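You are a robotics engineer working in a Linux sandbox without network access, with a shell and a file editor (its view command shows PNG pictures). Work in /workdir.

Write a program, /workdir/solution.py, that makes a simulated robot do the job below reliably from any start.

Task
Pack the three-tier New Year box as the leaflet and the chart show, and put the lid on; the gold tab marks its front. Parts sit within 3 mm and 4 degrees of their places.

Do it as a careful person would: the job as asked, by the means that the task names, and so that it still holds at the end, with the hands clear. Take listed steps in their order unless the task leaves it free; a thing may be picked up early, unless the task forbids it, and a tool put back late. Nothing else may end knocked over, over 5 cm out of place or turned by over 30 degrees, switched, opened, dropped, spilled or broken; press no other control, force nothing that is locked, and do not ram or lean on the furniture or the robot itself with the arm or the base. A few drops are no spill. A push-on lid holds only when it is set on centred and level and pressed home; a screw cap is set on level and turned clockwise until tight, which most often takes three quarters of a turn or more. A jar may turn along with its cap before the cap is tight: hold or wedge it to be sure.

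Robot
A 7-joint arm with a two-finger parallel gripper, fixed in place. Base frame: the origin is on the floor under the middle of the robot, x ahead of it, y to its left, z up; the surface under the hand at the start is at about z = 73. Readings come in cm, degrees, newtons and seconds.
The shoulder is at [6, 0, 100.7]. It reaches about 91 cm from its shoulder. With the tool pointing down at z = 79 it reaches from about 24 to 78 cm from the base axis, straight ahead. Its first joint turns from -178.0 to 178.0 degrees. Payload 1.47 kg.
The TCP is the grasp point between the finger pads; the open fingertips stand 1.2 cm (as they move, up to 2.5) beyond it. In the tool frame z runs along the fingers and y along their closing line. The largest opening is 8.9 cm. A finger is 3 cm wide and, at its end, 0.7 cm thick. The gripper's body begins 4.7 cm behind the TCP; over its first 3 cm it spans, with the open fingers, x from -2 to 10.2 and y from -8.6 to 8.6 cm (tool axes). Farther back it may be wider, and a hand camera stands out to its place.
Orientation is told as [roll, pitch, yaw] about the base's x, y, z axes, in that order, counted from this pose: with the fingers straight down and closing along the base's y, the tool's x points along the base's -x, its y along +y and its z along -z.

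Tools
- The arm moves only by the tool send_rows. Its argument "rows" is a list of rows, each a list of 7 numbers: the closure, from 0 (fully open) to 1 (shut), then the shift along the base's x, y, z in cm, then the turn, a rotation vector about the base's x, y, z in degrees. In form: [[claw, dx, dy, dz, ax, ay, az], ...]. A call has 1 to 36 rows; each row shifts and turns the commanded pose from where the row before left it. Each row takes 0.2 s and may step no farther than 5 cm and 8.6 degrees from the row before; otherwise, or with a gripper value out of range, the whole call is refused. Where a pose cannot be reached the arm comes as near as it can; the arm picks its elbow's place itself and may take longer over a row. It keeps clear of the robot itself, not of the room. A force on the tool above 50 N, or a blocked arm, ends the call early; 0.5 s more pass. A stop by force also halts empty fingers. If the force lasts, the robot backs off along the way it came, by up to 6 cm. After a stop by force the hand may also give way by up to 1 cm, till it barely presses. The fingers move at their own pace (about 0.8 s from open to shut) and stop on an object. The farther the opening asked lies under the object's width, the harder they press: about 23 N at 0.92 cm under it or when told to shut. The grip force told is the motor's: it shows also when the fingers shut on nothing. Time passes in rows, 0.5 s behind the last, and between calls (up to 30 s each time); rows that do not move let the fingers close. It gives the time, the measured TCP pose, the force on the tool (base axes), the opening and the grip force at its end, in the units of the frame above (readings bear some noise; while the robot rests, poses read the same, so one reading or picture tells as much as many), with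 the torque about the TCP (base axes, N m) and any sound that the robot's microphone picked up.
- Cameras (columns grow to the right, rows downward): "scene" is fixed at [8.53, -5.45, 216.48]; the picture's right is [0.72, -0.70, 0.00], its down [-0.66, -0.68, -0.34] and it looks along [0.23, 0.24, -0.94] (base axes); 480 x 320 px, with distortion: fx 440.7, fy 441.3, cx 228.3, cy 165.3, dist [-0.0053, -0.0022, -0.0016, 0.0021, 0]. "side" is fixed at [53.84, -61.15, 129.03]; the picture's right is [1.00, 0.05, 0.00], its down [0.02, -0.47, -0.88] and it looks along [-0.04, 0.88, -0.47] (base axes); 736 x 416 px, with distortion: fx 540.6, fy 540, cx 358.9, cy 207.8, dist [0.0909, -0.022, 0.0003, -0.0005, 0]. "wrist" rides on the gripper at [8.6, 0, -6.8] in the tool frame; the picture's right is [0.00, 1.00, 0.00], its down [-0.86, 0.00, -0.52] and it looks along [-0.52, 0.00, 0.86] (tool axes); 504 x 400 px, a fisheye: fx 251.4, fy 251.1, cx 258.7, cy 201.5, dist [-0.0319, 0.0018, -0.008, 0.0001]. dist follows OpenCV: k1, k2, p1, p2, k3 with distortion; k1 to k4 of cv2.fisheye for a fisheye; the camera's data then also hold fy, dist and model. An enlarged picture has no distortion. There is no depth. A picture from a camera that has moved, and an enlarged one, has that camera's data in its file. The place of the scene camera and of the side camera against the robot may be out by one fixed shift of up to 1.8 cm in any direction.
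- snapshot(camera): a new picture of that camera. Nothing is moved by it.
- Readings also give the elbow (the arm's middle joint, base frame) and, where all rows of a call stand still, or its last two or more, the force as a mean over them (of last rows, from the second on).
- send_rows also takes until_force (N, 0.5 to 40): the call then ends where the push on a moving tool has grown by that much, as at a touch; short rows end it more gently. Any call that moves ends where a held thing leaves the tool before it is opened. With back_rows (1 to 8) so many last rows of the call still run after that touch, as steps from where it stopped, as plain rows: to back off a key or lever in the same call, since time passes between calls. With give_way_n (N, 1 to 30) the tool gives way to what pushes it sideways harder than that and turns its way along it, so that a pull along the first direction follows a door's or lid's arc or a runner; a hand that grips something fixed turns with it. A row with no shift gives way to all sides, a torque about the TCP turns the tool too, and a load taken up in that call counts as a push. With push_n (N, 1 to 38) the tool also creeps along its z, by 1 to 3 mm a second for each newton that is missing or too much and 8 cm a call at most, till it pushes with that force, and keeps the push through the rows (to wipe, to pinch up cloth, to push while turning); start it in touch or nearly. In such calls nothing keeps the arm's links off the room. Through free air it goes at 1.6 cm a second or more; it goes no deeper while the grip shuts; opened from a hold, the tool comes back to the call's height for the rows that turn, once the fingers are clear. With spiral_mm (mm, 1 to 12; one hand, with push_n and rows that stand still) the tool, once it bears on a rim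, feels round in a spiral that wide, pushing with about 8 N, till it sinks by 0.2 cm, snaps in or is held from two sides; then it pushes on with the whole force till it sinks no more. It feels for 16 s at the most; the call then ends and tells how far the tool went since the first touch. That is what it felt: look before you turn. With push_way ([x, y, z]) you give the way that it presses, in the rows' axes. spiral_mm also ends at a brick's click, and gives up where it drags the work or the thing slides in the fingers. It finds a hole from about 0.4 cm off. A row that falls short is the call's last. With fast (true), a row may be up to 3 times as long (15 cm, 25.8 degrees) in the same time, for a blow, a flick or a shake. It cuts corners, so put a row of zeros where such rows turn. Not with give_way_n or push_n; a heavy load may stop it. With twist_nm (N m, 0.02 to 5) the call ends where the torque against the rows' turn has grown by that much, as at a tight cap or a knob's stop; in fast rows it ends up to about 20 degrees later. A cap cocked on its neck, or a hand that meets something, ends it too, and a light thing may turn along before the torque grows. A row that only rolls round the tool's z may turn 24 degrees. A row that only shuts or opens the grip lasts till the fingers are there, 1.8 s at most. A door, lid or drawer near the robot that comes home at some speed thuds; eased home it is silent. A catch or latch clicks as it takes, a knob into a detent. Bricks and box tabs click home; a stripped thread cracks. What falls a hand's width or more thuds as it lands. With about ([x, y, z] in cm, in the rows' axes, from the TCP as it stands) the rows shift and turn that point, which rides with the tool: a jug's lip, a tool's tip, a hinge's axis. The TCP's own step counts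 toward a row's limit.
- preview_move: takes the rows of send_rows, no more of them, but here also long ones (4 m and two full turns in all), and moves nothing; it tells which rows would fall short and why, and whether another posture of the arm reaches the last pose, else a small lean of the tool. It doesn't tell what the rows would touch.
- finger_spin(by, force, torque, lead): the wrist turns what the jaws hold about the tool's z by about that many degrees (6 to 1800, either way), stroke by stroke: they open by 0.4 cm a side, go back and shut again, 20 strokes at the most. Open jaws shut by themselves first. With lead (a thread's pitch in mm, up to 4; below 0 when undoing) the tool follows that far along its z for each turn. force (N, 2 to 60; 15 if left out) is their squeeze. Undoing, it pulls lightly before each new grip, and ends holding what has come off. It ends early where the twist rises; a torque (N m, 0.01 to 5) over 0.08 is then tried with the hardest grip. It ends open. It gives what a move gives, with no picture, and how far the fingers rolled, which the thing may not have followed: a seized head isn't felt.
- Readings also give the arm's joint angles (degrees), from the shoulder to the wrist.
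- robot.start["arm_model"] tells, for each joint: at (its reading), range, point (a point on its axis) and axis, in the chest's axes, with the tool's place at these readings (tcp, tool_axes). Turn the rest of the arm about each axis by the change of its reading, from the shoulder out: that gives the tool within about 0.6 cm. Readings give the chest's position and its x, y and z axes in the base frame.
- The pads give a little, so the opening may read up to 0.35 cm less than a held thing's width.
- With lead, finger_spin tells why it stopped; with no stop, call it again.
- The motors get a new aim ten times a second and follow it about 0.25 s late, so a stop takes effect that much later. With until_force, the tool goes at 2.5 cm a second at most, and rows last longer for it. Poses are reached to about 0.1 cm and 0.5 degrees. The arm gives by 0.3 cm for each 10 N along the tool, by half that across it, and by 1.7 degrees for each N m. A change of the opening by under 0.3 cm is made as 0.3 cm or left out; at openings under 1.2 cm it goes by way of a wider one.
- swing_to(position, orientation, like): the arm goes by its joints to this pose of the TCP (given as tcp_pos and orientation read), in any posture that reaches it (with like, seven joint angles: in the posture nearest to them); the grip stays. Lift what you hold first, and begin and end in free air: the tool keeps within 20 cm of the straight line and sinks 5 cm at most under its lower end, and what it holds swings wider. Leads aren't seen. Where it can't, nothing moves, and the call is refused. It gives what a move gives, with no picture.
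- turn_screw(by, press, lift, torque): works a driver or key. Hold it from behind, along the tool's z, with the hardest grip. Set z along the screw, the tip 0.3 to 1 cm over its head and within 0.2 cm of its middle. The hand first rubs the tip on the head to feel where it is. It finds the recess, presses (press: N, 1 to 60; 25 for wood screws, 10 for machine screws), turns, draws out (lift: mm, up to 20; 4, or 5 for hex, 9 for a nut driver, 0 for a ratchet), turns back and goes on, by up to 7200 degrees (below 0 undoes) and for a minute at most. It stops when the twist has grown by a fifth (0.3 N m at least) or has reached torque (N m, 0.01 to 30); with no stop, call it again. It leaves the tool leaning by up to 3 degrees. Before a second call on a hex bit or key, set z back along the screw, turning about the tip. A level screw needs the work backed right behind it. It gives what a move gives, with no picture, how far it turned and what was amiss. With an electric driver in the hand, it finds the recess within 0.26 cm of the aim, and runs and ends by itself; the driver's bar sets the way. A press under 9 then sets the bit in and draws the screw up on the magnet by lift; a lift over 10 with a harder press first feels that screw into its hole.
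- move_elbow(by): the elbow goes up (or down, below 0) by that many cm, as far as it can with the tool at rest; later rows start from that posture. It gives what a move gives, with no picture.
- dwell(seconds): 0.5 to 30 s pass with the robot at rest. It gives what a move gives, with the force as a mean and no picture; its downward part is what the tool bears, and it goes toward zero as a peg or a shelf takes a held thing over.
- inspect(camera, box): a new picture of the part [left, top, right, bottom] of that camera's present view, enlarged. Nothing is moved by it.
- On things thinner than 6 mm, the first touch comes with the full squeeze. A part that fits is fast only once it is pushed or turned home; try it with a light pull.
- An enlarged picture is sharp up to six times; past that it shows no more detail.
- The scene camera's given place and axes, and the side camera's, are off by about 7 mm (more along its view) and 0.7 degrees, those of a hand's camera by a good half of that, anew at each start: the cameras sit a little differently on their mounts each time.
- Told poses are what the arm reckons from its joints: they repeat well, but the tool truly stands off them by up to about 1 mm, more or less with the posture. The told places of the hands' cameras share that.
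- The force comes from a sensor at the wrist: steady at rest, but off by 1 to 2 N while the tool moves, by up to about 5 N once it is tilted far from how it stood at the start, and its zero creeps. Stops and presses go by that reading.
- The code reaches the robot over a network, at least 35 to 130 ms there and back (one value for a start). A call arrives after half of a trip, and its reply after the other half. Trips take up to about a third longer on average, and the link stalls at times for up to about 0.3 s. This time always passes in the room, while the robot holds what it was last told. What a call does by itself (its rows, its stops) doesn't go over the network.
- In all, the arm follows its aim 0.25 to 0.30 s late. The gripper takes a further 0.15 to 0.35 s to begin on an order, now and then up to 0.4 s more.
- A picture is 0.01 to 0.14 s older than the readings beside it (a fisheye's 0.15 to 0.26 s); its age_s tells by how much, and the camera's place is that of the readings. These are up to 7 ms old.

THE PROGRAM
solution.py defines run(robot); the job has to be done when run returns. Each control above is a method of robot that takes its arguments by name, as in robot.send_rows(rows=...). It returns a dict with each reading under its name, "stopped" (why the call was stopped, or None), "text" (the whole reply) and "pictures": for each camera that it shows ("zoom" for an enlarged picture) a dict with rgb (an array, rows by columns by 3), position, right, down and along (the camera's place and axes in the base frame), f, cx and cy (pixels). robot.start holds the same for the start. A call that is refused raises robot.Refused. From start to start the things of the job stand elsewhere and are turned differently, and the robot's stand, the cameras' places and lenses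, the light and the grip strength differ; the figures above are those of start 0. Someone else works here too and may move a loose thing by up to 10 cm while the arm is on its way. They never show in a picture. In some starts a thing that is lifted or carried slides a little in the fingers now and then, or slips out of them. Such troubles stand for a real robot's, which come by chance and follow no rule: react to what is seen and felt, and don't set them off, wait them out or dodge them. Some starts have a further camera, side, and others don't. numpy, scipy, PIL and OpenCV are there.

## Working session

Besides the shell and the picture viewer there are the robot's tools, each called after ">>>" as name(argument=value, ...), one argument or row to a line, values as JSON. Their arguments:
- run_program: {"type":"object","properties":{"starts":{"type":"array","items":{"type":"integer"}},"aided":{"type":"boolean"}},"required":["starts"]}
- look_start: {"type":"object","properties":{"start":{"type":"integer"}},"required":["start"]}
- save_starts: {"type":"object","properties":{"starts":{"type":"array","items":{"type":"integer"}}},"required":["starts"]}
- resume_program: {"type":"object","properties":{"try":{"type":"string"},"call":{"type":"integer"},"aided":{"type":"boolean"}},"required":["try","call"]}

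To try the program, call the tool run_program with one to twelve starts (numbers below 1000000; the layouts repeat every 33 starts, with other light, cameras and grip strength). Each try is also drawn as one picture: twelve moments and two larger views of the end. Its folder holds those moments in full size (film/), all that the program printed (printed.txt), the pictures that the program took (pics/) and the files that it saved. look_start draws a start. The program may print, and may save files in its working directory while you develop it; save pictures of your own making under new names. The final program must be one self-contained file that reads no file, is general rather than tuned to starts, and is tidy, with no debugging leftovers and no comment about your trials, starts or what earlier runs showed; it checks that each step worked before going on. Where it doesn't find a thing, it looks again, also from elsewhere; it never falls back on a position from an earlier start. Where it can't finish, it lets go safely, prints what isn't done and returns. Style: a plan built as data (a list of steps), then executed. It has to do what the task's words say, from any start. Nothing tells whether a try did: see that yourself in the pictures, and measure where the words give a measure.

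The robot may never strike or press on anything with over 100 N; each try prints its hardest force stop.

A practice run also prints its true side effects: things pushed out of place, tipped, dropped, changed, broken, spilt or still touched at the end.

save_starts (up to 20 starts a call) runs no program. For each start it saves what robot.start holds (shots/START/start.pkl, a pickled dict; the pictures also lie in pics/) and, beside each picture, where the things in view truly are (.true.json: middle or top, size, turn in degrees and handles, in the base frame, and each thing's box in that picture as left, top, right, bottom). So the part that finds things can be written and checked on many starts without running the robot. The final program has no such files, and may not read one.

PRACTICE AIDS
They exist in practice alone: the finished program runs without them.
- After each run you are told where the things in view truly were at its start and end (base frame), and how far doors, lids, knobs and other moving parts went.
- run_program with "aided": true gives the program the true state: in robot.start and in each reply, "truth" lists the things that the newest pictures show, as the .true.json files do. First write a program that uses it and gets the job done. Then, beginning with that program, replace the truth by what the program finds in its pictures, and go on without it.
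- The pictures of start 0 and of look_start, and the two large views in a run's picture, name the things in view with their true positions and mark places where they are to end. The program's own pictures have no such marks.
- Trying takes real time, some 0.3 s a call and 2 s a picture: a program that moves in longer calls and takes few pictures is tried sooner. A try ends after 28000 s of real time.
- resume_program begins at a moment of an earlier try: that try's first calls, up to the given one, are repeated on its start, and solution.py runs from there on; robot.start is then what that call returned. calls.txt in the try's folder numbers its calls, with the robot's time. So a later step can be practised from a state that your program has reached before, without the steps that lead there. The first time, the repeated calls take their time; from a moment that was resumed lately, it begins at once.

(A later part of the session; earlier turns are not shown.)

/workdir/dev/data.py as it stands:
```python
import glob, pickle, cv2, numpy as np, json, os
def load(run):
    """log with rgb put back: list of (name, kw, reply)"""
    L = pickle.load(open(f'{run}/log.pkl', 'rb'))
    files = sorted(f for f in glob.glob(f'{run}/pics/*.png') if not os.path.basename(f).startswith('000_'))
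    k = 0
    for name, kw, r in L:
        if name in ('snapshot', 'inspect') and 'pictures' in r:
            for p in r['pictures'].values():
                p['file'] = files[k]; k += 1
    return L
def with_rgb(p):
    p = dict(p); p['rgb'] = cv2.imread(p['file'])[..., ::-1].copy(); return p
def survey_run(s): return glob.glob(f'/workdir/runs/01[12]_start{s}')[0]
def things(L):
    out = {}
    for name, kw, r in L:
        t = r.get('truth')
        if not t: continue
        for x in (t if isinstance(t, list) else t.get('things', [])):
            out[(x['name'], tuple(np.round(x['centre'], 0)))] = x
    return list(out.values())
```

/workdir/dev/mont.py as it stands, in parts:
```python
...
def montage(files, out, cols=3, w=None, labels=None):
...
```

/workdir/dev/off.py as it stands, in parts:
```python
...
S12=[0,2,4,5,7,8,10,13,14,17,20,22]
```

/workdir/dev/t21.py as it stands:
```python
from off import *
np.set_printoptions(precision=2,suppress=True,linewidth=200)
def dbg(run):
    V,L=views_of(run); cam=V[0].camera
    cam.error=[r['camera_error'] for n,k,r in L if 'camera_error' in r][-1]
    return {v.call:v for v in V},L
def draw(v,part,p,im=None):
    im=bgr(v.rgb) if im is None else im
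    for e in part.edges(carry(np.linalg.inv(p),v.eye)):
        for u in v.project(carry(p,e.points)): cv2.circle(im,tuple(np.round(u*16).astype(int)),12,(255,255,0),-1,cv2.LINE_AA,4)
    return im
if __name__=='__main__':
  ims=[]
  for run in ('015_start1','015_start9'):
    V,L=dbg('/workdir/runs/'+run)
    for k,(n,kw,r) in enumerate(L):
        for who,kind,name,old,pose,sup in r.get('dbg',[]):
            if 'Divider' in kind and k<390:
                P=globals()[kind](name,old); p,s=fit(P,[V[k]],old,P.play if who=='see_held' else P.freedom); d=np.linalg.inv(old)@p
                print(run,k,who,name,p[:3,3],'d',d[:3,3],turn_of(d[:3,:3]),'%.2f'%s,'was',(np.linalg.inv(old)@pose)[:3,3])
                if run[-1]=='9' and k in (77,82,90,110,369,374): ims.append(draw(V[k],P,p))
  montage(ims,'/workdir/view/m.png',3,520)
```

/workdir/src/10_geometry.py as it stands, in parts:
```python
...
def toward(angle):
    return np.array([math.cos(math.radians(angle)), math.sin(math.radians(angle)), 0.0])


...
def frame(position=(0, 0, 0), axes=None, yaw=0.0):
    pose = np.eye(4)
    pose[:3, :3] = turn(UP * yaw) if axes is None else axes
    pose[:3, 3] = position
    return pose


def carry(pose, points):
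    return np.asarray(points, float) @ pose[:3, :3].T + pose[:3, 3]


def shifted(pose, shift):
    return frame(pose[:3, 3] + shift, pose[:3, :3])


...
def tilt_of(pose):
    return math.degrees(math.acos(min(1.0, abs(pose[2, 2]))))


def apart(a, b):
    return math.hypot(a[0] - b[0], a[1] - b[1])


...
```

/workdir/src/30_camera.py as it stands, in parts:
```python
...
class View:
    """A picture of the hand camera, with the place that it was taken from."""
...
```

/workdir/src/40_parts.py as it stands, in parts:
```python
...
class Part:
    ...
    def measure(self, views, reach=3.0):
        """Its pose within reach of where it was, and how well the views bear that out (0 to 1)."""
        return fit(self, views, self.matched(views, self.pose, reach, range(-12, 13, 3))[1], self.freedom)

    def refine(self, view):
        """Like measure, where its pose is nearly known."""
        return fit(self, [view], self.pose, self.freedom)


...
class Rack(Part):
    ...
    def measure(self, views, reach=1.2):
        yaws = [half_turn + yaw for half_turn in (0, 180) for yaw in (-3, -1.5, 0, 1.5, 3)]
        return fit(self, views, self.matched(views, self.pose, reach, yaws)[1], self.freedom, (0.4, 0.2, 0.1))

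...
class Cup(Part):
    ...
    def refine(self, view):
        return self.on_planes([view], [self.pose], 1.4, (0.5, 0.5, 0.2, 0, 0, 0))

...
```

```bash
cd /workdir/dev; cat trace.py; python3 trace.py 016_start20 516 525; python3 - <<'EOF'
from data import *
L=load('/workdir/runs/016_start20')
for k in range(518,525):
    print(k,L[k][0],str(L[k][1])[:300]); print('   ',L[k][2].get('text','')[:600].replace('\n',' | '))
EOF
```

```text
import sys; from data import *
run=glob.glob(f'/workdir/runs/{sys.argv[1]}')[0]; L=load(run); key=sys.argv[4] if len(sys.argv)>4 else None
for k in range(int(sys.argv[2]),min(len(L),int(sys.argv[3])+1)):
    n,kw,r=L[k]; t=[(x['centre'],x['yaw'],x['tilt']) for x in r.get('truth') or [] if key and key in x['name']]
    if 'tcp_pos' in r: print(k,n,len(kw.get('rows',[])),'t',r['time'],r['tcp_pos'],r['orientation'],'gap',r['finger_gap'],'F',r['contact_force'],'M',r['moment'],'g',r['grasp_force'],(r['stopped'] or '')[8:48],t or '')
    else: print(k,n,t)
516 snapshot []
517 send_rows 5 t 1056.8 [50.07, -10.71, 95.67] [0.5, 0.2, -177.9] gap 2.29 F [-0.1, 0.2, -2.3] M [-0.04, -0.03, -0.01] g 19.1  
518 send_rows 14 t 1060.0 [50.06, -10.84, 93.92] [0.5, 0.2, -177.9] gap 2.29 F [-0.8, 0.3, -0.5] M [-0.04, -0.08, 0.01] g 18.9 in row 13: the force on the tool changed 
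519 send_rows 10 t 1062.6 [50.13, -10.86, 93.84] [0.4, 0.2, -177.8] gap 2.29 F [-3.5, 1.8, 9.8] M [0.0, -0.02, 0.01] g 19.3  
520 send_rows 1 t 1064.4 [50.11, -10.85, 93.84] [0.4, 0.1, -177.8] gap 4.0 F [-0.2, 0.2, -0.5] M [-0.03, -0.05, 0.0] g 0.1  
521 send_rows 4 t 1065.8 [50.03, -10.84, 95.67] [0.4, 0.2, -177.8] gap 4.0 F [-0.3, 0.1, -0.4] M [-0.02, -0.06, -0.01] g 0.0  
522 send_rows 1 t 1067.1 [50.04, -10.84, 95.68] [0.4, 0.2, -178.3] gap 4.59 F [-0.5, -0.1, -0.5] M [0.01, -0.08, -0.01] g 0.1  
523 send_rows 2 t 1068.1 [50.02, -10.84, 96.63] [0.4, 0.2, -178.3] gap 4.59 F [-0.2, 0.2, -0.5] M [-0.02, -0.06, -0.01] g 0.0  
524 send_rows 3 t 1069.3 [50.16, -10.87, 98.92] [-0.1, 0.1, -177.8] gap 4.59 F [-0.2, 0.0, -0.4] M [0.0, -0.06, -0.03] g 0.0  
525 inspect []
518 send_rows {'rows': [[0.8254504504504505, -0.023243362435046322, -0.07370458987355377, 0.0, 0.12604267368116961, 0.14670030344533813, -0.0007155266228187716], [0.8254504504504505, 0.0, 0.0, -0.18907129237992137, 0.0, 0.0, 0.0], [0.8254504504504505, 0.0, 0.0, -0.18907129237990716, 0.0, 0.0, 0.0], [0.82545045045
    time: 1060.0 | tcp_pos: [50.06, -10.84, 93.92] | orientation: [0.5, 0.2, -177.9] | contact_force: [-0.8, 0.3, -0.5] | moment: [-0.04, -0.08, 0.01] | finger_gap: 2.29 | grasp_force: 18.9 | joint angles: [-30.0, -1.6, 16.3, 123.5, 0.0, 57.7, -15.9] | elbow: [10.4, -0.81, 130.08] | joints allow a turn about the tool's z of: [190.0, -160.0] | chest position: [-0.01, 0.01, 100.7] | chest axes: [[1.0, 0.0, 0.0], [0.0, 1.0, 0.0], [0.0, 0.0, 1.0]] | stopped in row 13: the force on the tool changed by as much as was asked; the commanded pose now lies on the row's line, as far along as the tool got
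519 send_rows {'rows': [[0.8254504504504505, 0.0, 0.0, 0.0, 0.0, 0.0, 0.0], [0.8254504504504505, 0.0, 0.0, -0.09999999999999432, 0.0, 0.0, 0.0], [0.8254504504504505, 0.0, 0.0, -0.10000000000000853, 0.0, 0.0, 0.0], [0.8254504504504505, 0.0, 0.0, -0.09999999999999432, 0.0, 0.0, 0.0], [0.8254504504504505, 0.0, 0.0, 
    time: 1062.6 | tcp_pos: [50.13, -10.86, 93.84] | orientation: [0.4, 0.2, -177.8] | contact_force: [-3.5, 1.8, 9.8] | moment: [0.0, -0.02, 0.01] | finger_gap: 2.29 | grasp_force: 19.3 | joint angles: [-30.0, -1.3, 16.2, 123.3, 0.0, 57.6, -16.0] | elbow: [10.51, -0.91, 130.09] | joints allow a turn about the tool's z of: [190.0, -160.0] | chest position: [-0.03, 0.02, 100.7] | chest axes: [[1.0, 0.0, 0.0003], [0.0, 1.0, -0.0001], [-0.0003, 0.0001, 1.0]]
520 send_rows {'rows': [[0.5495495495495496, 0.0, 0.0, 0.0, 0.0, 0.0, 0.0]]}
    time: 1064.4 | tcp_pos: [50.11, -10.85, 93.84] | orientation: [0.4, 0.1, -177.8] | contact_force: [-0.2, 0.2, -0.5] | mean force: [-0.24, 0.19, -0.5] | moment: [-0.03, -0.05, 0.0] | finger_gap: 4.0 | grasp_force: 0.1 | joint angles: [-30.0, -1.3, 16.2, 123.4, 0.0, 57.7, -16.0] | elbow: [10.51, -0.91, 130.09] | joints allow a turn about the tool's z of: [190.0, -160.0] | chest position: [-0.01, 0.01, 100.7] | chest axes: [[1.0, 0.0, 0.0], [0.0, 1.0, 0.0], [0.0, 0.0, 1.0]]
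521 send_rows {'rows': [[0.5495495495495496, 0.0, 0.0, 0.840548691123459, 0.0, 0.0, 0.0], [0.5495495495495496, 0.0, 0.0, 0.840548691123459, 0.0, 0.0, 0.0], [0.5495495495495496, 0.0, 0.0, 0.840548691123459, 0.0, 0.0, 0.0], [0.5495495495495496, 0.0, 0.0, 0.0, 0.0, 0.0, 0.0]]}
    time: 1065.8 | tcp_pos: [50.03, -10.84, 95.67] | orientation: [0.4, 0.2, -177.8] | contact_force: [-0.3, 0.1, -0.4] | moment: [-0.02, -0.06, -0.01] | finger_gap: 4.0 | grasp_force: 0.0 | joint angles: [-29.9, -2.6, 16.0, 121.7, 0.5, 60.6, -16.3] | elbow: [9.9, -0.61, 130.2] | joints allow a turn about the tool's z of: [190.0, -160.0] | chest position: [-0.01, 0.01, 100.7] | chest axes: [[1.0, 0.0, 0.0], [0.0, 1.0, 0.0], [0.0, 0.0, 1.0]]
522 send_rows {'rows': [[0.48198198198198205, 0.0, 0.0, 0.0, 0.0, 0.0, 0.0]]}
    time: 1067.1 | tcp_pos: [50.04, -10.84, 95.68] | orientation: [0.4, 0.2, -178.3] | contact_force: [-0.5, -0.1, -0.5] | mean force: [-0.41, 0.01, -0.57] | moment: [0.01, -0.08, -0.01] | finger_gap: 4.59 | grasp_force: 0.1 | joint angles: [-29.9, -2.6, 16.0, 121.7, 0.4, 60.6, -15.8] | elbow: [9.9, -0.61, 130.2] | joints allow a turn about the tool's z of: [190.0, -160.0] | chest position: [-0.01, 0.01, 100.7] | chest axes: [[1.0, 0.0, 0.0], [0.0, 1.0, 0.0], [0.0, 0.0, 1.0]]
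523 send_rows {'rows': [[0.48198198198198205, 0.0, 0.0, 1.0, 0.0, 0.0, 0.0], [0.48198198198198205, 0.0, 0.0, 0.0, 0.0, 0.0, 0.0]]}
    time: 1068.1 | tcp_pos: [50.02, -10.84, 96.63] | orientation: [0.4, 0.2, -178.3] | contact_force: [-0.2, 0.2, -0.5] | moment: [-0.02, -0.06, -0.01] | finger_gap: 4.59 | grasp_force: 0.0 | joint angles: [-29.8, -3.2, 15.9, 120.6, 0.6, 62.2, -15.9] | elbow: [9.7, -0.39, 130.21] | joints allow a turn about the tool's z of: [190.0, -160.0] | chest position: [-0.01, 0.01, 100.7] | chest axes: [[1.0, 0.0, 0.0], [0.0, 1.0, 0.0], [0.0, 0.0, 1.0]]
524 send_rows {'rows': [[0.4932432432432433, 0.06336924647346365, -0.013419137333631426, 1.128357822729697, 0.1832996590334137, 0.035192631327341975, 0.23121745003243546], [0.4932432432432433, 0.06336924647346365, -0.013419137333633202, 1.1283578227297113, 0.18329965903341375, 0.03519263132734193, 0.2312174500324
    time: 1069.3 | tcp_pos: [50.16, -10.87, 98.92] | orientation: [-0.1, 0.1, -177.8] | contact_force: [-0.2, 0.0, -0.4] | moment: [0.0, -0.06, -0.03] | finger_gap: 4.59 | grasp_force: 0.0 | joint angles: [-29.7, -3.8, 15.5, 117.3, 1.2, 66.3, -17.0] | elbow: [9.41, -0.29, 130.28] | joints allow a turn about the tool's z of: [190.0, -150.0] | chest position: [-0.01, 0.01, 100.7] | chest axes: [[1.0, 0.0, 0.0], [0.0, 1.0, 0.0], [0.0, 0.0, 1.0]]
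```

```bash
cd /workdir/dev; cat > t23.py <<'EOF'
from t21 import *
ims=[]
for s,ks in ((5,[147,149]),(7,[188,190,192]),(22,[414,416]),(10,[186]),(20,[135,137])):
    V,L=dbg(f'/workdir/runs/016_start{s}')
    who,kind,name,old,pose,sup=L[ks[-1] if s!=7 else 190][2]['dbg'][0]
    for k in ks:
        if k in V: ims.append(draw(V[k],globals()[kind](name,pose),pose))
        else: print('no',s,k)
montage(ims,'/workdir/view/m.png',4,450)
EOF
python3 t23.py
```

```text
no 22 414
```

View /workdir/view/m.png

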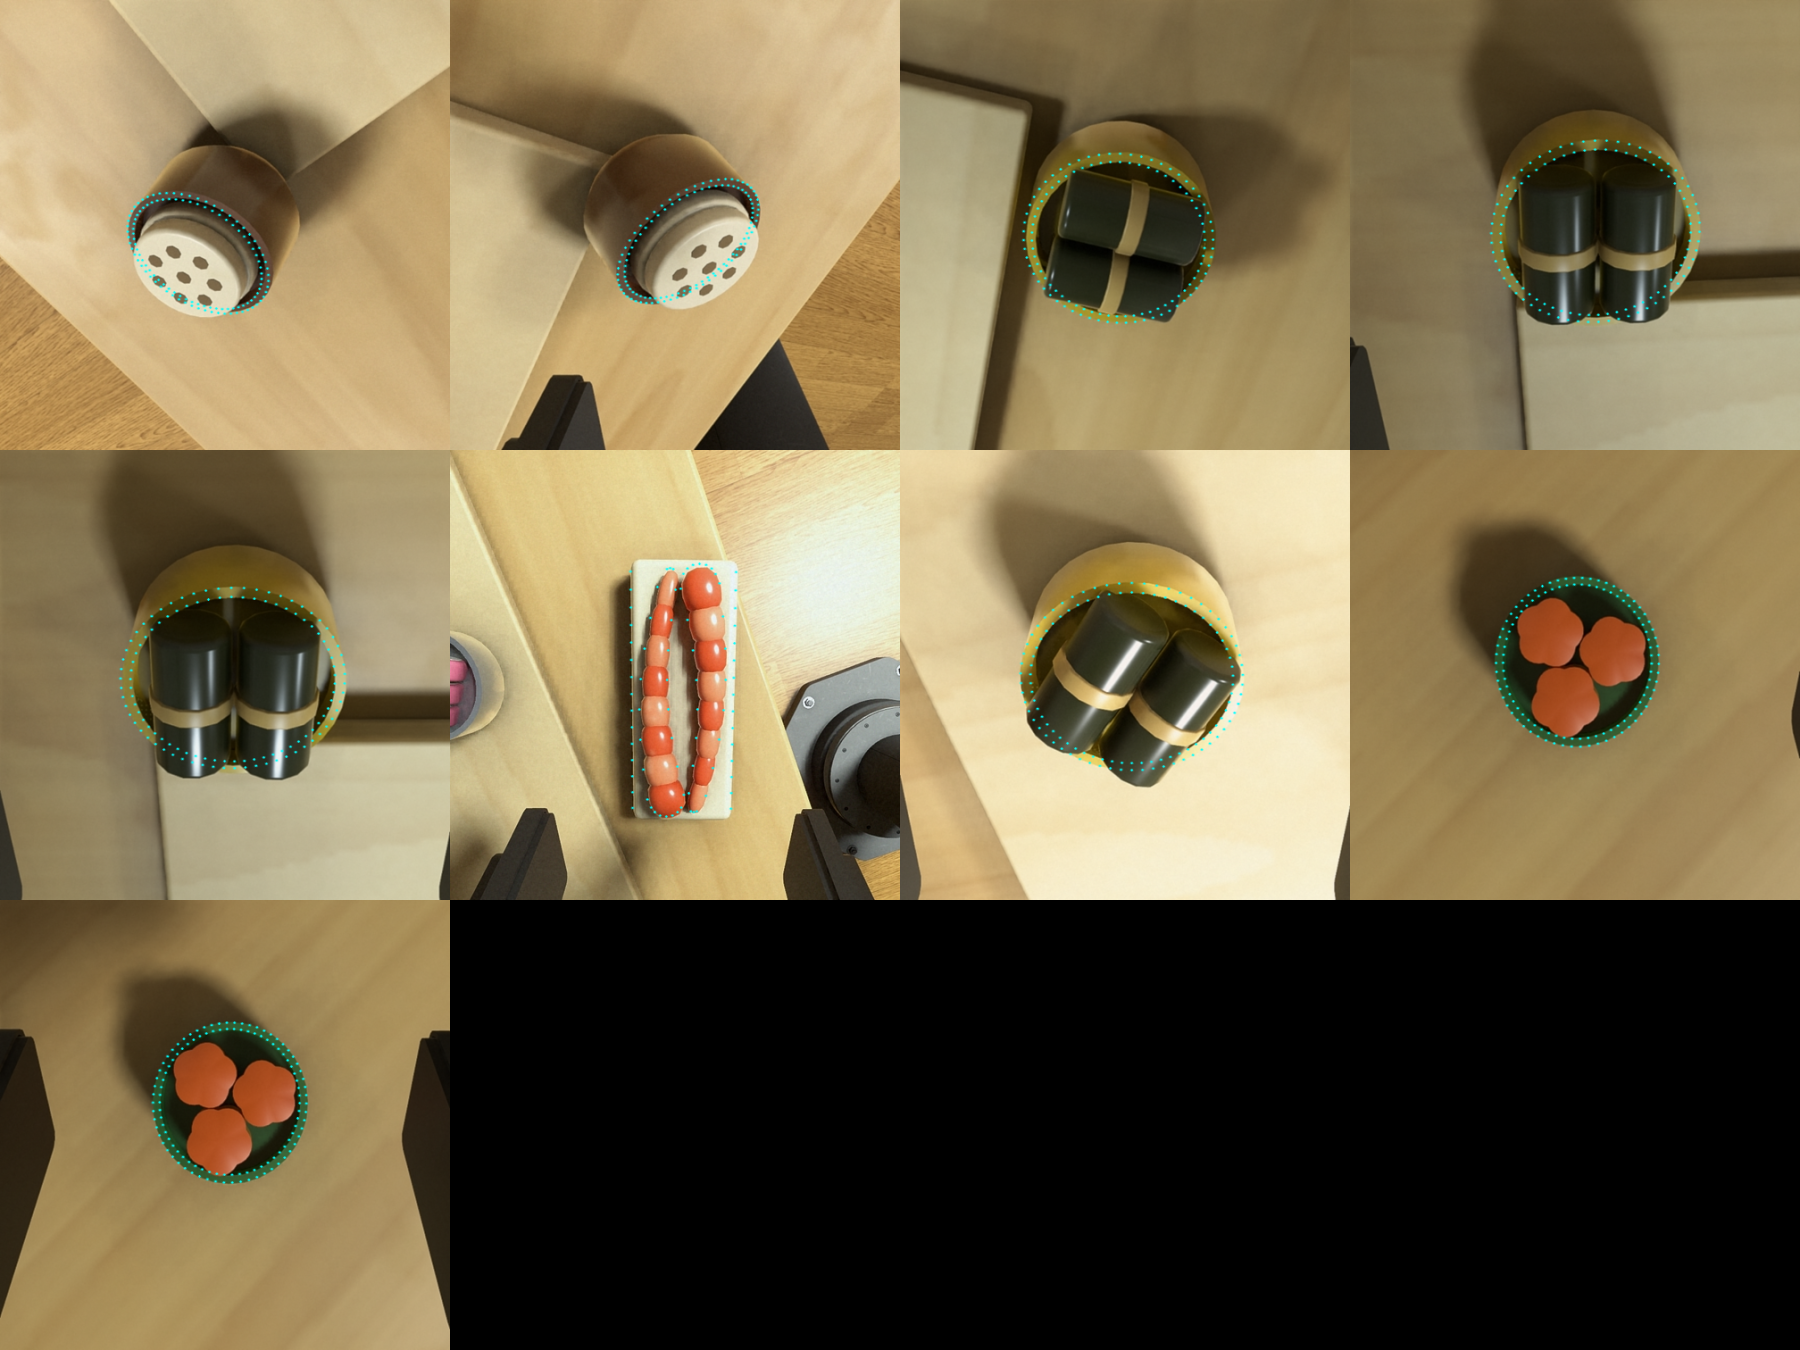

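```bash
cd /workdir/dev; cat > t24.py <<'EOF'
from t21 import *
import collections
out=collections.defaultdict(list)
for s in S12:
    L=load(f'/workdir/runs/016_start{s}')
    for k,(n,kw,r) in enumerate(L):
        for who,kind,name,old,pose,sup in r.get('dbg',[]):
            out[(who,kind,bool(name))].append((round(sup,2),s,k,name[:8]))
for key,v in sorted(out.items()):
    v.sort(); print(key,len(v),'median',v[len(v)//2][0]); print('    ',' '.join(f'{a:.2f}({s},{k},{n})' for a,s,k,n in v if a<0.62)[:1500])
EOF
python3 t24.py
```

```text
('measure', 'Cup', False) 152 median 0.82
     0.29(4,79,) 0.31(14,79,) 0.55(22,73,) 0.61(0,73,)
('measure', 'Cup', True) 168 median 0.71
     0.08(13,287,salmon r) 0.34(8,242,fish cak) 0.44(14,307,chestnut) 0.47(5,171,lotus ro) 0.48(5,149,lotus ro) 0.48(5,161,lotus ro) 0.48(5,203,lotus ro) 0.48(5,213,lotus ro) 0.48(5,225,lotus ro) 0.49(5,181,lotus ro) 0.49(5,193,lotus ro) 0.49(14,171,kelp rol) 0.52(14,181,kelp rol) 0.53(8,211,black be) 0.53(14,185,kelp rol) 0.54(7,202,kelp rol) 0.54(7,238,kelp rol) 0.55(7,214,kelp rol) 0.55(7,250,kelp rol) 0.56(7,264,kelp rol) 0.56(13,213,kelp rol) 0.56(20,180,carrot) 0.57(7,190,kelp rol) 0.57(7,226,kelp rol) 0.57(7,276,kelp rol) 0.57(8,311,black be) 0.57(10,167,kelp rol) 0.57(13,130,taro) 0.57(20,228,kelp rol) 0.58(13,146,taro) 0.58(13,230,kelp rol) 0.58(22,229,egg roll) 0.59(13,217,kelp rol) 0.59(17,216,kelp rol) 0.60(2,159,carrot) 0.60(2,212,kelp rol) 0.60(14,198,kelp rol) 0.61(10,226,black be) 0.61(14,214,kelp rol) 0.61(17,203,kelp rol)
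('measure', 'Lid', False) 16 median 0.99
     0.23(17,53,) 0.23(17,55,) 0.54(17,51,)
('measure', 'Rack', False) 12 median 0.96
     
('measure', 'Tier', False) 24 median 1.0
     
('measure', 'Tray', False) 17 median 0.97
     
('measure', 'Tray', True) 14 median 0.61
     0.52(8,433,prawn tr) 0.52(22,451,prawn tr) 0.53(22,416,prawn tr) 0.54(22,428,prawn tr) 0.54(22,439,prawn tr) 0.58(22,462,prawn tr) 0.60(10,438,prawn tr) 0.61(8,445,prawn tr)
('refine', 'CrossDivider', True) 42 median 1.0
     
('refine', 'Cup', True) 221 median 0.8
     0.06(4,137,carrot) 0.16(10,241,green be) 0.41(7,216,kelp rol) 0.41(7,240,kelp rol) 0.41(7,278,kelp rol) 0.42(7,228,kelp rol) 0.42(7,254,kelp rol) 0.42(7,266,kelp rol) 0.43(7,204,kelp rol) 0.44(7,192,kelp rol) 0.44(20,182,carrot) 0.49(4,167,lotus ro) 0.49(10,186,kelp rol) 0.49(13,132,taro) 0.50(8,313,black be) 0.50(10,198,kelp rol) 0.51(2,214,kelp rol) 0.51(8,213,black be) 0.53(13,232,kelp rol) 0.53(17,218,kelp rol) 0.55(10,210,kelp rol) 0.56(13,148,taro) 0.57(2,196,lotus ro) 0.57(8,195,kelp rol) 0.57(10,228,black be) 0.58(14,187,kelp rol) 0.58(20,230,kelp rol) 0.58(22,196,kelp rol) 0.59(2,178,carrot) 0.59(14,200,kelp rol) 0.59(14,216,kelp rol) 0.59(22,231,egg roll) 0.60(4,149,carrot) 0.60(13,219,kelp rol) 0.60(14,155,lotus ro) 0.61(4,179,lotus ro) 0.61(17,147,taro) 0.61(22,141,carrot)
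('refine', 'Divider', True) 64 median 1.0
     
('refine', 'Lid', True) 21 median 0.88
     0.21(22,515,lid)
('refine', 'ShortDivider', True) 15 median 1.0
     
('refine', 'Tier', True) 34 median 1.0
     
('refine', 'Tray', True) 16 median 0.89
     
('see_box', 'BottomTier', True) 141 median 1.0
     
('see_box', 'Tier', True) 198 median 1.0
     
('see_held', 'CrossDivider', True) 25 median 0.89
     
('see_held', 'Divider', True) 35 median 1.0
     0.37(0,134,first lo)
('see_held', 'Lid', True) 13 median 0.84
     
('see_held', 'ShortDivider', True) 7 median 0.4
     0.37(2,413,short di) 0.40(8,420,short di) 0.40(13,508,short di) 0.40(20,444,short di) 0.40(22,401,short di) 0.47(10,421,short di) 0.47(17,424,short di)
('see_held', 'Tier', True) 17 median 1.0
     
('see_held', 'Tray', True) 7 median 0.96
     
```

```bash
cd /workdir/dev; cp -r ../src ../src_old3; cat > t25.py <<'EOF'
from t21 import *
import pickle
cases=[]
for s in S12:
    V,L=dbg(f'/workdir/runs/016_start{s}')
    for k,(n,kw,r) in enumerate(L):
        for who,kind,name,old,pose,sup in r.get('dbg',[]):
            if kind in('Cup','Tray') and who in('measure','refine'):
                ks=sorted(j for j in V if j<=k)[-2:] if (who=='measure' and name) else [k]
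                t=None
                for j in range(k,k-4,-1):
                    for x in L[j][2].get('truth') or []:
                        if name and name.split()[0] in x['name'] and t is None: t=x
                vs=[V[j] for j in ks]
                for v in vs: v.camera.robot=None; v.camera.arm=None; v.camera.first=None; v.rgb=v.rgb.astype(np.uint8)
                cases.append(dict(s=s,k=k,who=who,kind=kind,name=name,old=old,pose=pose,sup=sup,truth=t,views=[dict(v.__dict__,camera=(v.camera.seat,v.camera.error)) for v in vs]))
pickle.dump(cases,open('cases.pkl','wb'))
print(len(cases)); print([c['truth'] for c in cases if c['truth']][0])
EOF
python3 t25.py; ls -la cases.pkl
```

```text
588
{'name': 'taro cup', 'centre': [84.3, 24.0, 74.8], 'size': [4.6, 4.6, 3.7], 'yaw': -25.0, 'tilt': 0, 'foot_top_z': [73.0, 76.7]}
-rw-r--r-- 1 agent agent 783023261 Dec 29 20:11 cases.pkl
```

```bash
cd /workdir/dev; cat > t26.py <<'EOF'
from t21 import *
import pickle, multiprocessing as mp
def mk(d):
    v=View.__new__(View); v.__dict__.update(d); v.rgb=v.rgb.astype(np.float32); v.camera=types.SimpleNamespace(seat=d['camera'][0],error=d['camera'][1]); return v
C=[c for c in pickle.load(open('cases.pkl','rb')) if c['kind']==sys.argv[1] and c['who']==sys.argv[2] and (c['name'] or len(sys.argv)>3)]
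def job(i):
    c=C[i]; V=[mk(d) for d in c['views']]; P=globals()[c['kind']](c['name'],c['old'])
    f=(lambda:P.measure(V)) if c['who']=='measure' else (lambda:P.refine(V[0]))
    p,s=f()
    rng=np.random.default_rng(i); P.pose=shifted(c['old'],toward(rng.uniform(0,360))*(rng.uniform(2.6,4) if c['who']=='measure' else rng.uniform(1.8,3.5)))
    p2,s2=f()
    return p,s,s2,apart(p2[:3,3],p[:3,3])
if __name__=='__main__':
    with mp.Pool(2) as pool: R=pool.map(job,range(len(C)))
    o=np.argsort([r[1] for r in R])
    print('pos',' '.join(f"{R[i][1]:.2f}({C[i]['s']},{C[i]['k']},{C[i]['name'][:4]})" for i in o[:24]),'median %.2f'%R[o[len(o)//2]][1])
    neg=sorted([r[2] for r in R if r[3]>0.4])[::-1]; print('neg',np.round(neg[:12],2),len(neg),'median %.2f'%np.median(neg))
    E=[];
    for c,r in zip(C,R):
        t=c['truth']
        if t and t['tilt']<2 and apart(t['centre'],r[0][:3,3])<1.0: E.append((*(r[0][:2,3]-t['centre'][:2]),r[0][2,3]-t['foot_top_z'][0]-2.65,tilt_of(r[0]),c['s'],c['k']))
    if E:
        E=np.array(E)
        for s in S12: m=E[:,4]==s; E[m,:3]-=np.median(E[m,:3],0) if m.any() else 0
        print('n',len(E),'xy sd',E[:,:2].std(0),'z sd %.2f'%E[:,2].std(),'tilt pct',np.percentile(E[:,3],[50,90,99])); print(E[np.argsort(-np.hypot(E[:,0],E[:,1]))[:5]])
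EOF
time python3 t26.py Cup refine; time python3 t26.py Cup measure; python3 t26.py Tray measure
```

```text
pos 0.06(4,137,carr) 0.16(10,241,gree) 0.41(7,216,kelp) 0.41(7,240,kelp) 0.41(7,278,kelp) 0.42(7,254,kelp) 0.42(7,266,kelp) 0.42(7,228,kelp) 0.43(7,204,kelp) 0.44(20,182,carr) 0.44(7,192,kelp) 0.49(10,186,kelp) 0.49(13,132,taro) 0.49(4,167,lotu) 0.50(10,198,kelp) 0.50(8,313,blac) 0.51(8,213,blac) 0.51(2,214,kelp) 0.53(17,218,kelp) 0.53(13,232,kelp) 0.55(10,210,kelp) 0.56(13,148,taro) 0.57(10,228,blac) 0.57(8,195,kelp) median 0.80
neg [0.56 0.52 0.5  0.49 0.48 0.47 0.46 0.45 0.43 0.43 0.4  0.4 ] 217 median 0.14
n 140 xy sd [0.08 0.05] z sd 0.05 tilt pct [ 0.    0.   13.91]
[[ -0.55  -0.04  -0.22  12.5    8.   213.  ]
 [  0.21   0.01   0.06   0.    22.   294.  ]
 [ -0.09   0.18   0.24  15.16  20.   182.  ]
 [ -0.03   0.2   -0.08   0.    17.   165.  ]
 [  0.17  -0.04   0.02   0.    22.   171.  ]]
pos 0.08(13,287,salm) 0.34(8,242,fish) 0.44(14,307,ches) 0.47(5,171,lotu) 0.48(5,213,lotu) 0.48(5,225,lotu) 0.48(5,161,lotu) 0.48(5,203,lotu) 0.48(5,149,lotu) 0.49(5,181,lotu) 0.49(5,193,lotu) 0.49(14,171,kelp) 0.52(14,181,kelp) 0.53(14,185,kelp) 0.53(8,211,blac) 0.54(7,202,kelp) 0.54(7,238,kelp) 0.55(7,250,kelp) 0.55(7,214,kelp) 0.56(20,180,carr) 0.56(13,213,kelp) 0.56(7,264,kelp) 0.57(20,228,kelp) 0.57(7,190,kelp) median 0.71
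neg [0.57 0.53 0.53 0.51 0.51 0.47 0.47 0.46 0.45 0.42 0.42 0.42] 164 median 0.18
n 95 xy sd [0.06 0.05] z sd 0.10 tilt pct [ 1.81  5.29 14.84]
[[  0.21  -0.09  -0.07   0.36   4.   147.  ]
 [  0.15  -0.14   0.11  15.16  20.   180.  ]
 [ -0.01   0.18  -0.03   0.19   2.   308.  ]
 [  0.13  -0.11  -0.11   0.62  17.   199.  ]
 [  0.17   0.03  -0.52  12.5    8.   211.  ]]
pos 0.52(8,433,praw) 0.52(22,451,praw) 0.53(22,416,praw) 0.54(22,439,praw) 0.54(22,428,praw) 0.58(22,462,praw) 0.60(10,438,praw) 0.61(8,445,praw) 0.66(17,437,praw) 0.71(2,425,praw) 0.72(20,246,praw) 0.78(20,459,praw) 0.80(13,521,praw) 0.84(17,234,praw) median 0.61
neg [0.39 0.19] 2 median 0.29
real	0m8.165s
user	0m14.766s
sys	0m0.470s

real	1m33.879s
user	3m3.172s
sys	0m0.497s
```

```bash
cd /workdir/dev; cat > offs.py <<'EOF'
import sys,re,glob,numpy as np
np.set_printoptions(precision=2,suppress=True,linewidth=200)
R=[]
for run in sorted(glob.glob(f'/workdir/runs/{sys.argv[1]}*')):
    for l in open(run+'/printed.txt'):
        m=re.match(r'(.*?): off \[(.*?)\] turn \[(.*?)\] support (\S+)',l)
        if m: R.append((run.split('start')[-1],m[1],np.array(m[2].split(),float),float(m[4])))
for kind,f in (('cups',lambda n:not any(w in n for w in('divider','tier','lid','tray'))),('tiers',lambda n:'tier' in n or n=='lid'),('tray',lambda n:'tray' in n)):
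    X=[r for r in R if f(r[1])]
    if not X: continue
    A=np.array([r[2] for r in X]); print(kind,len(X),'mean',A.mean(0),'sd',A.std(0),'min support',min(r[3] for r in X))
    for r in sorted(X,key=lambda r:-np.hypot(*r[2][:2]))[:6]: print('   ',r)
EOF
python3 offs.py 016
cat > tru.py <<'EOF'
# last truth of every thing against the true bottom tier, from an aided run
import sys; from off import *
np.set_printoptions(precision=2,suppress=True,linewidth=200)
P={'taro':(-1,1),'carrot':(1,1),'lotus':(-1,-1),'kelp':(1,-1),'black':(-1,1),'chestnut':(1,1),'green':(-1,-1),'salmon':(1,-1),'fish':(-1,-1),'egg':(1,-1)}
A=[]
for run in sorted(glob.glob(f'/workdir/runs/{sys.argv[1]}*')):
    L=load(run); seen={}
    for n,kw,r in L:
        T=r.get('truth') or []; b=[x for x in T if 'footed' in x['name']]
        if not b: continue
        b=b[0]; F=frame(np.r_[b['centre'][:2],80]-toward(b['yaw']-90)*0.4,yaw=b['yaw'])
        for x in T:
            k=x['name'].split()[0]
            if k in P:
                o=carry(np.linalg.inv(F),x['centre'])[:2]-3.73*np.array(P[k])
                if np.abs(o).max()<1 and x['centre'][2]<88: seen[k]=o
    print(run.split('/')[-1],' '.join(f'{k}{o}' for k,o in seen.items())); A+=[o*P[k] for k,o in seen.items()]
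A=np.array(A); print('outward mean',A.mean(0),'sd',A.std(0))
EOF
python3 tru.py 016
```

```text
cups 87 mean [ 0.03 -0.04 -0.04] sd [0.07 0.05 0.03] min support 0.75
    ('13', 'black bean', array([-0.22, -0.08, -0.01]), 0.87)
    ('22', 'fish cake', array([-0.09, -0.17, -0.12]), 0.87)
    ('2', 'fish cake', array([-0.17, -0.02, -0.07]), 0.82)
    ('22', 'green bean', array([ 0.12, -0.11, -0.1 ]), 0.87)
    ('10', 'kelp roll', array([ 0.14, -0.06, -0.05]), 0.78)
    ('14', 'salmon roe', array([ 0.15, -0.01, -0.01]), 0.89)
tiers 24 mean [ 0.02 -0.01 -0.03] sd [0.04 0.04 0.03] min support 0.88
    ('17', 'lid', array([ 0.03, -0.11, -0.  ]), 0.9)
    ('8', 'middle tier', array([ 0.1 ,  0.05, -0.01]), 0.97)
    ('10', 'top tier', array([ 0.11, -0.01, -0.03]), 1.0)
    ('2', 'lid', array([ 0.07, -0.06, -0.01]), 1.0)
    ('14', 'middle tier', array([-0.02,  0.08, -0.03]), 1.0)
    ('13', 'middle tier', array([-0.01, -0.08, -0.04]), 1.0)
tray 7 mean [ 0.05 -0.03  0.1 ] sd [0.06 0.07 0.04] min support 0.79
    ('13', 'prawn tray', array([ 0.07, -0.18,  0.09]), 0.82)
    ('10', 'prawn tray', array([ 0.15, -0.06,  0.11]), 0.89)
    ('22', 'prawn tray', array([0.09, 0.04, 0.11]), 0.9)
    ('17', 'prawn tray', array([0.07, 0.03, 0.09]), 0.79)
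    ('20', 'prawn tray', array([-0.01, -0.02,  0.08]), 0.84)
    ('8', 'prawn tray', array([-0.02, -0.01,  0.04]), 0.85)
016_start0 
016_start10 taro[-0.02  0.04] carrot[0.16 0.05] lotus[-0.15  0.  ] kelp[0.24 0.08] black[0.06 0.11] chestnut[ 0.23 -0.03]
016_start13 taro[-0.01  0.17] carrot[0.25 0.12] lotus[-0.05  0.06] kelp[0.14 0.22] black[0.12 0.02] chestnut[0.1  0.13]
016_start14 taro[-0.02  0.04] carrot[0.12 0.11] lotus[ 0.04 -0.  ] kelp[0.09 0.06] black[-0.01 -0.06] chestnut[0.22 0.11]
016_start17 taro[-0.1   0.04] carrot[-0.06  0.11] lotus[-0.13  0.1 ] kelp[-0.09  0.07] black[-0.1  -0.06] chestnut[-0.06  0.01]
016_start2 taro[-0.09  0.11] carrot[0.02 0.18] lotus[-0.02  0.01] kelp[0.09 0.08] black[-0.37  0.25] chestnut[-0.05  0.25]
016_start20 taro[0.08 0.1 ] carrot[0.22 0.03] lotus[0.12 0.15] kelp[ 0.16 -0.01] black[0.08 0.1 ] chestnut[0.12 0.04]
016_start22 taro[-0.02  0.05] carrot[0.09 0.11] lotus[ 0.04 -0.06] kelp[0.22 0.07] black[-0.02  0.19] chestnut[0.09 0.11]
016_start4 taro[-0.13  0.01] carrot[-0.08  0.05] lotus[0.01 0.06] kelp[ 0.06 -0.  ]
016_start5 taro[ 0.04 -0.02] carrot[0.23 0.08]
016_start7 taro[ 0.06 -0.04] carrot[ 0.15 -0.1 ] lotus[ 0.01 -0.12]
016_start8 taro[-0.04  0.07] carrot[0.09 0.11] lotus[-0.08  0.02] kelp[0.18 0.06] black[-0.11  0.14] chestnut[ 0.09 -0.03]
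outward mean [0.07 0.03] sd [0.11 0.1 ]
```

```bash
cd /workdir/dev; grep -v '^$' ../runs/016_start2/printed.txt | cut -c1-200 | grep -A12 "done: middle tier: divider from front"; python3 - <<'EOF'
from data import *
L=load('/workdir/runs/016_start2'); last=None
for k,(n,kw,r) in enumerate(L):
    T=r.get('truth') or []
    t=[(x['name'][:10],x['centre'],x['yaw'],x['tilt'],x['size']) for x in T if any(w in x['name'] for w in('black','footed'))]
    if t and t!=last and k>250: print(k,t); last=t
EOF
```

```text
done: middle tier: divider from front to back
   [308] measure Cup black bean: at [37.94 23.96 75.63] yaw 0.0 tilt 0.2 d [-0.06  0.11  0.11] sup 0.68
   [310] refine Cup black bean: at [37.86 23.82 75.61] yaw 15.0 tilt 0.0 d [-0.11 -0.11 -0.01] sup 0.75
   [311] lower f4.0: 0.04 over; side [0.06 0.03] [-0.   0.2  0.1] F [-0.6  0.4  0.3] M [-0.06 -0.08  0.01] roll 22 
   [315] see_box middle tier: at [44.68 40.08 85.53] yaw -45.65 d [-0.16  0.04  0.33] [ 0.   0.  -0.1] sup 0.90
   [317] lower f3.0: 0.14 over; side [ 0.05 -0.06] [0.3  0.   0.25] F [-0.6  0.7  0.1] M [-0.08 -0.1   0.  ] roll -40 
   [321] see_box middle tier: at [44.68 40.08 85.21] yaw -45.16 d [-0.    0.01  0.01] [0.   0.   0.48] sup 1.00
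   [322] refine Cup black bean: at [44.67 45.49 82.92] yaw 89.8 tilt 0.0 d [ 0.13  0.03 -0.04] sup 0.84
black bean: off [ 0.13  0.03 -0.04] turn [ 0. -0.  0.] support 0.84
done: middle tier: black beans
   [326] measure Cup chestnut: at [45.85 12.16 75.71] yaw -0.0 tilt 2.5 d [ 0.04 -0.04  0.24] sup 0.74
   [328] refine Cup chestnut: at [45.64 12.11 75.62] yaw 15.0 tilt 0.0 d [-0.22  0.01 -0.09] sup 0.76
   [329] lower f4.0: -0.01 over; side [ 0.08 -0.02] [ 0.2 -0.3  0.3] F [-0.8  0.4  0.5] M [-0.05 -0.12  0.  ] roll 2 
251 [('footed bot', [44.4, 39.6, 76.5], -45.0, 0, [17.6, 18.4, 7.0]), ('black bean', [37.9, 23.8, 74.8], -123.0, 0, [4.6, 4.6, 3.7])]
312 [('footed bot', [44.4, 39.6, 76.5], -45.0, 0, [17.6, 18.4, 7.0]), ('black bean', [37.9, 23.8, 74.9], -123.0, 0, [4.6, 4.6, 3.7])]
313 [('footed bot', [44.4, 39.6, 76.5], -45.0, 0, [17.6, 18.4, 7.0]), ('black bean', [37.8, 23.8, 79.4], -123.0, 0, [4.6, 4.6, 3.7])]
314 [('footed bot', [44.4, 39.6, 76.5], -45.0, 0, [17.6, 18.4, 7.0]), ('black bean', [44.8, 45.3, 88.2], -49.0, 0, [4.6, 4.6, 3.7])]
316 [('footed bot', [44.4, 39.6, 76.5], -45.0, 0, [17.6, 18.4, 7.0]), ('black bean', [44.7, 45.4, 88.7], -49.0, 0, [4.6, 4.6, 3.7])]
317 [('footed bot', [44.4, 39.6, 76.5], -45.0, 0, [17.6, 18.4, 7.0]), ('black bean', [44.6, 45.5, 82.2], -49.0, 1, [4.6, 4.6, 3.7])]
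318 [('footed bot', [44.4, 39.6, 76.5], -45.0, 0, [17.6, 18.4, 7.0]), ('black bean', [44.6, 45.6, 82.1], -49.0, 0, [4.6, 4.6, 3.7])]
```

```bash
cd /workdir/dev; grep -v '^$' ../runs/016_start2/printed.txt | cut -c1-150 | grep "see_box\|calibrate\|refine Tier\|tier: off" | awk 'NR%2==1 || /tier: off|refine/' | head -40; python3 - <<'EOF'
from data import *
L=load('/workdir/runs/016_start2'); last=None
for k,(n,kw,r) in enumerate(L):
    T=r.get('truth') or []
    t=[(x['name'][:14],x['centre'],x['yaw']) for x in T if any(w in x['name'] for w in('tier',))]
    if t and t!=last and k>250: print(k,t); last=t
EOF
```

```text
   [50] calibrate 0.99 [ 0.09  0.49 -0.25  0.21  0.51 -0.1 ] [44.76 39.91 80.  ] 44.9
   [98] see_box bottom tier: at [44.76 39.96 80.01] yaw -45.09 d [0.01 0.02 0.01] [0.   0.   0.06] sup 1.00
   [117] see_box bottom tier: at [44.75 39.95 80.  ] yaw -45.05 d [ 0.    0.06 -0.  ] [ 0.    0.   -0.01] sup 0.96
   [154] see_box bottom tier: at [44.7  40.02 79.99] yaw -45.15 d [-0.05  0.11 -0.01] [0. 0. 0.] sup 0.99
   [189] see_box bottom tier: at [44.84 40.   80.02] yaw -45.11 d [0.05 0.1  0.02] [ 0.    0.   -0.06] sup 1.00
   [207] see_box bottom tier: at [44.73 39.95 80.07] yaw -45.12 d [-0.01  0.03  0.07] [0.   0.   0.01] sup 1.00
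   [225] see_box bottom tier: at [44.8  39.89 80.  ] yaw -45.05 d [ 0.05  0.01 -0.  ] [ 0.    0.   -0.05] sup 1.00
   [256] refine Tier middle tier: at [22.22 44.8  78.82] yaw 44.6 tilt 0.5 d [ 0.01 -0.05  0.08] sup 0.97
   [261] see_box bottom tier: at [44.81 39.89 80.04] yaw -45.01 d [0.   0.01 0.04] [0.   0.   0.04] sup 0.98
   [270] refine Tier middle tier: at [44.84 39.9  85.21] yaw 44.7 tilt 0.6 d [ 0.03 -0.02 -0.03] sup 0.98
middle tier: off [ 0.03 -0.02 -0.03] turn [ 0.3 -0.6 -0.3] support 0.98
   [284] see_box middle tier: at [44.83 39.95 85.2 ] yaw -45.34 d [ 0.01  0.01 -0.  ] [ 0.    0.   -0.03] sup 1.00
   [303] see_box middle tier: at [44.76 39.94 85.2 ] yaw -45.55 d [-0.04  0.05 -0.  ] [ 0.    0.   -0.26] sup 0.99
   [321] see_box middle tier: at [44.68 40.08 85.21] yaw -45.16 d [-0.    0.01  0.01] [0.   0.   0.48] sup 1.00
   [339] see_box middle tier: at [44.81 40.07 85.22] yaw -45.11 d [0.1  0.12 0.02] [0.   0.   0.41] sup 0.99
   [357] see_box middle tier: at [44.72 40.03 85.26] yaw -45.11 d [-0.01  0.03  0.06] [0.   0.   0.02] sup 1.00
   [375] see_box middle tier: at [44.78 40.   85.23] yaw -45.03 d [ 0.01 -0.01  0.03] [ 0.    0.   -0.01] sup 1.00
   [378] refine Tier top tier: at [38.   59.93 78.81] yaw 45.8 tilt 0.3 d [-0.1   0.1   0.02] sup 0.96
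   [383] see_box middle tier: at [44.7  40.04 85.3 ] yaw -44.93 d [-0.08 -0.04  0.1 ] [0.  0.  0.1] sup 1.00
   [390] refine Tier top tier: at [44.73 40.11 90.42] yaw 45.0 tilt 0.6 d [ 0.07  0.03 -0.07] sup 0.99
top tier: off [ 0.07  0.03 -0.07] turn [ 0.3 -0.6 -0.1] support 0.99
   [404] see_box top tier: at [44.74 40.14 90.42] yaw -45.14 d [0.03 0.04 0.02] [ 0.    0.   -0.08] sup 1.00
   [420] see_box top tier: at [44.78 40.1  90.43] yaw -45.10 d [0.03 0.06 0.03] [0.   0.   0.08] sup 1.00
   [438] see_box top tier: at [44.75 40.15 90.39] yaw -45.14 d [ 0.    0.04 -0.01] [0.   0.   0.04] sup 1.00
   [456] see_box top tier: at [44.71 40.12 90.5 ] yaw -45.18 d [-0.1   0.05  0.1 ] [0.   0.   0.02] sup 1.00
   [474] see_box top tier: at [44.81 40.08 90.42] yaw -45.11 d [0.07 0.03 0.02] [ 0.    0.   -0.02] sup 1.00
   [496] see_box top tier: at [44.71 40.09 90.48] yaw -45.08 d [ 0.01 -0.03  0.08] [ 0.    0.   -0.01] sup 1.00
251 [('footed bottom ', [44.4, 39.6, 76.5], -45.0), ('lacquer tier', [22.1, 44.8, 75.9], -45.0), ('lacquer tier', [38.0, 59.9, 75.9], -44.0)]
259 [('footed bottom ', [44.4, 39.6, 76.5], -45.0), ('lacquer tier', [22.2, 44.7, 80.3], -45.0), ('lacquer tier', [38.0, 59.9, 75.9], -44.0)]
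260 [('footed bottom ', [44.4, 39.6, 76.5], -45.0), ('lacquer tier', [42.4, 37.5, 83.8], -45.0), ('lacquer tier', [38.0, 59.9, 75.9], -44.0)]
262 [('footed bottom ', [44.4, 39.6, 76.5], -45.0), ('lacquer tier', [44.7, 39.9, 84.2], -44.0), ('lacquer tier', [38.0, 59.9, 75.9], -44.0)]
263 [('footed bottom ', [44.4, 39.6, 76.5], -45.0), ('lacquer tier', [44.7, 39.9, 82.8], -44.0), ('lacquer tier', [38.0, 59.9, 75.9], -44.0)]
264 [('footed bottom ', [44.4, 39.6, 76.5], -45.0), ('lacquer tier', [44.7, 39.9, 83.3], -44.0), ('lacquer tier', [38.0, 59.9, 75.9], -44.0)]
266 [('footed bottom ', [44.4, 39.6, 76.5], -45.0), ('lacquer tier', [44.7, 39.9, 82.3], -45.0), ('lacquer tier', [38.0, 59.9, 75.9], -44.0)]
318 [('footed bottom ', [44.4, 39.6, 76.5], -45.0), ('lacquer tier', [44.6, 40.0, 82.3], -45.0), ('lacquer tier', [38.0, 59.9, 75.9], -44.0)]
336 [('footed bottom ', [44.4, 39.6, 76.5], -45.0), ('lacquer tier', [44.7, 40.0, 82.3], -45.0), ('lacquer tier', [38.0, 59.9, 75.9], -44.0)]
381 [('footed bottom ', [44.4, 39.6, 76.5], -45.0), ('lacquer tier', [44.7, 40.0, 82.3], -45.0), ('lacquer tier', [38.0, 59.9, 80.4], -44.0)]
382 [('footed bottom ', [44.4, 39.6, 76.5], -45.0), ('lacquer tier', [44.7, 40.0, 82.3], -45.0), ('lacquer tier', [42.3, 37.6, 89.1], -45.0)]
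383 [('footed bottom ', [44.4, 39.6, 76.5], -45.0), ('lacquer tier', [44.7, 40.0, 82.3], -45.0), ('lacquer tier', [42.4, 37.6, 89.2], -45.0)]
384 [('footed bottom ', [44.4, 39.6, 76.5], -45.0), ('lacquer tier', [44.7, 40.0, 82.3], -45.0), ('lacquer tier', [44.7, 40.2, 89.3], -45.0)]
385 [('footed bottom ', [44.4, 39.6, 76.5], -45.0), ('lacquer tier', [44.7, 40.0, 82.3], -45.0), ('lacquer tier', [44.7, 40.2, 87.9], -45.0)]
386 [('footed bottom ', [44.4, 39.6, 76.5], -45.0), ('lacquer tier', [44.7, 40.0, 82.3], -45.0), ('lacquer tier', [44.7, 40.1, 87.9], -45.0)]
387 [('footed bottom ', [44.4, 39.6, 76.5], -45.0), ('lacquer tier', [44.7, 40.0, 82.3], -45.0), ('lacquer tier', [44.6, 40.1, 87.5], -45.0)]
399 [('footed bottom ', [44.4, 39.6, 76.5], -45.0), ('lacquer tier', [44.7, 40.0, 82.3], -45.0), ('lacquer tier', [44.7, 40.1, 87.5], -45.0)]
```

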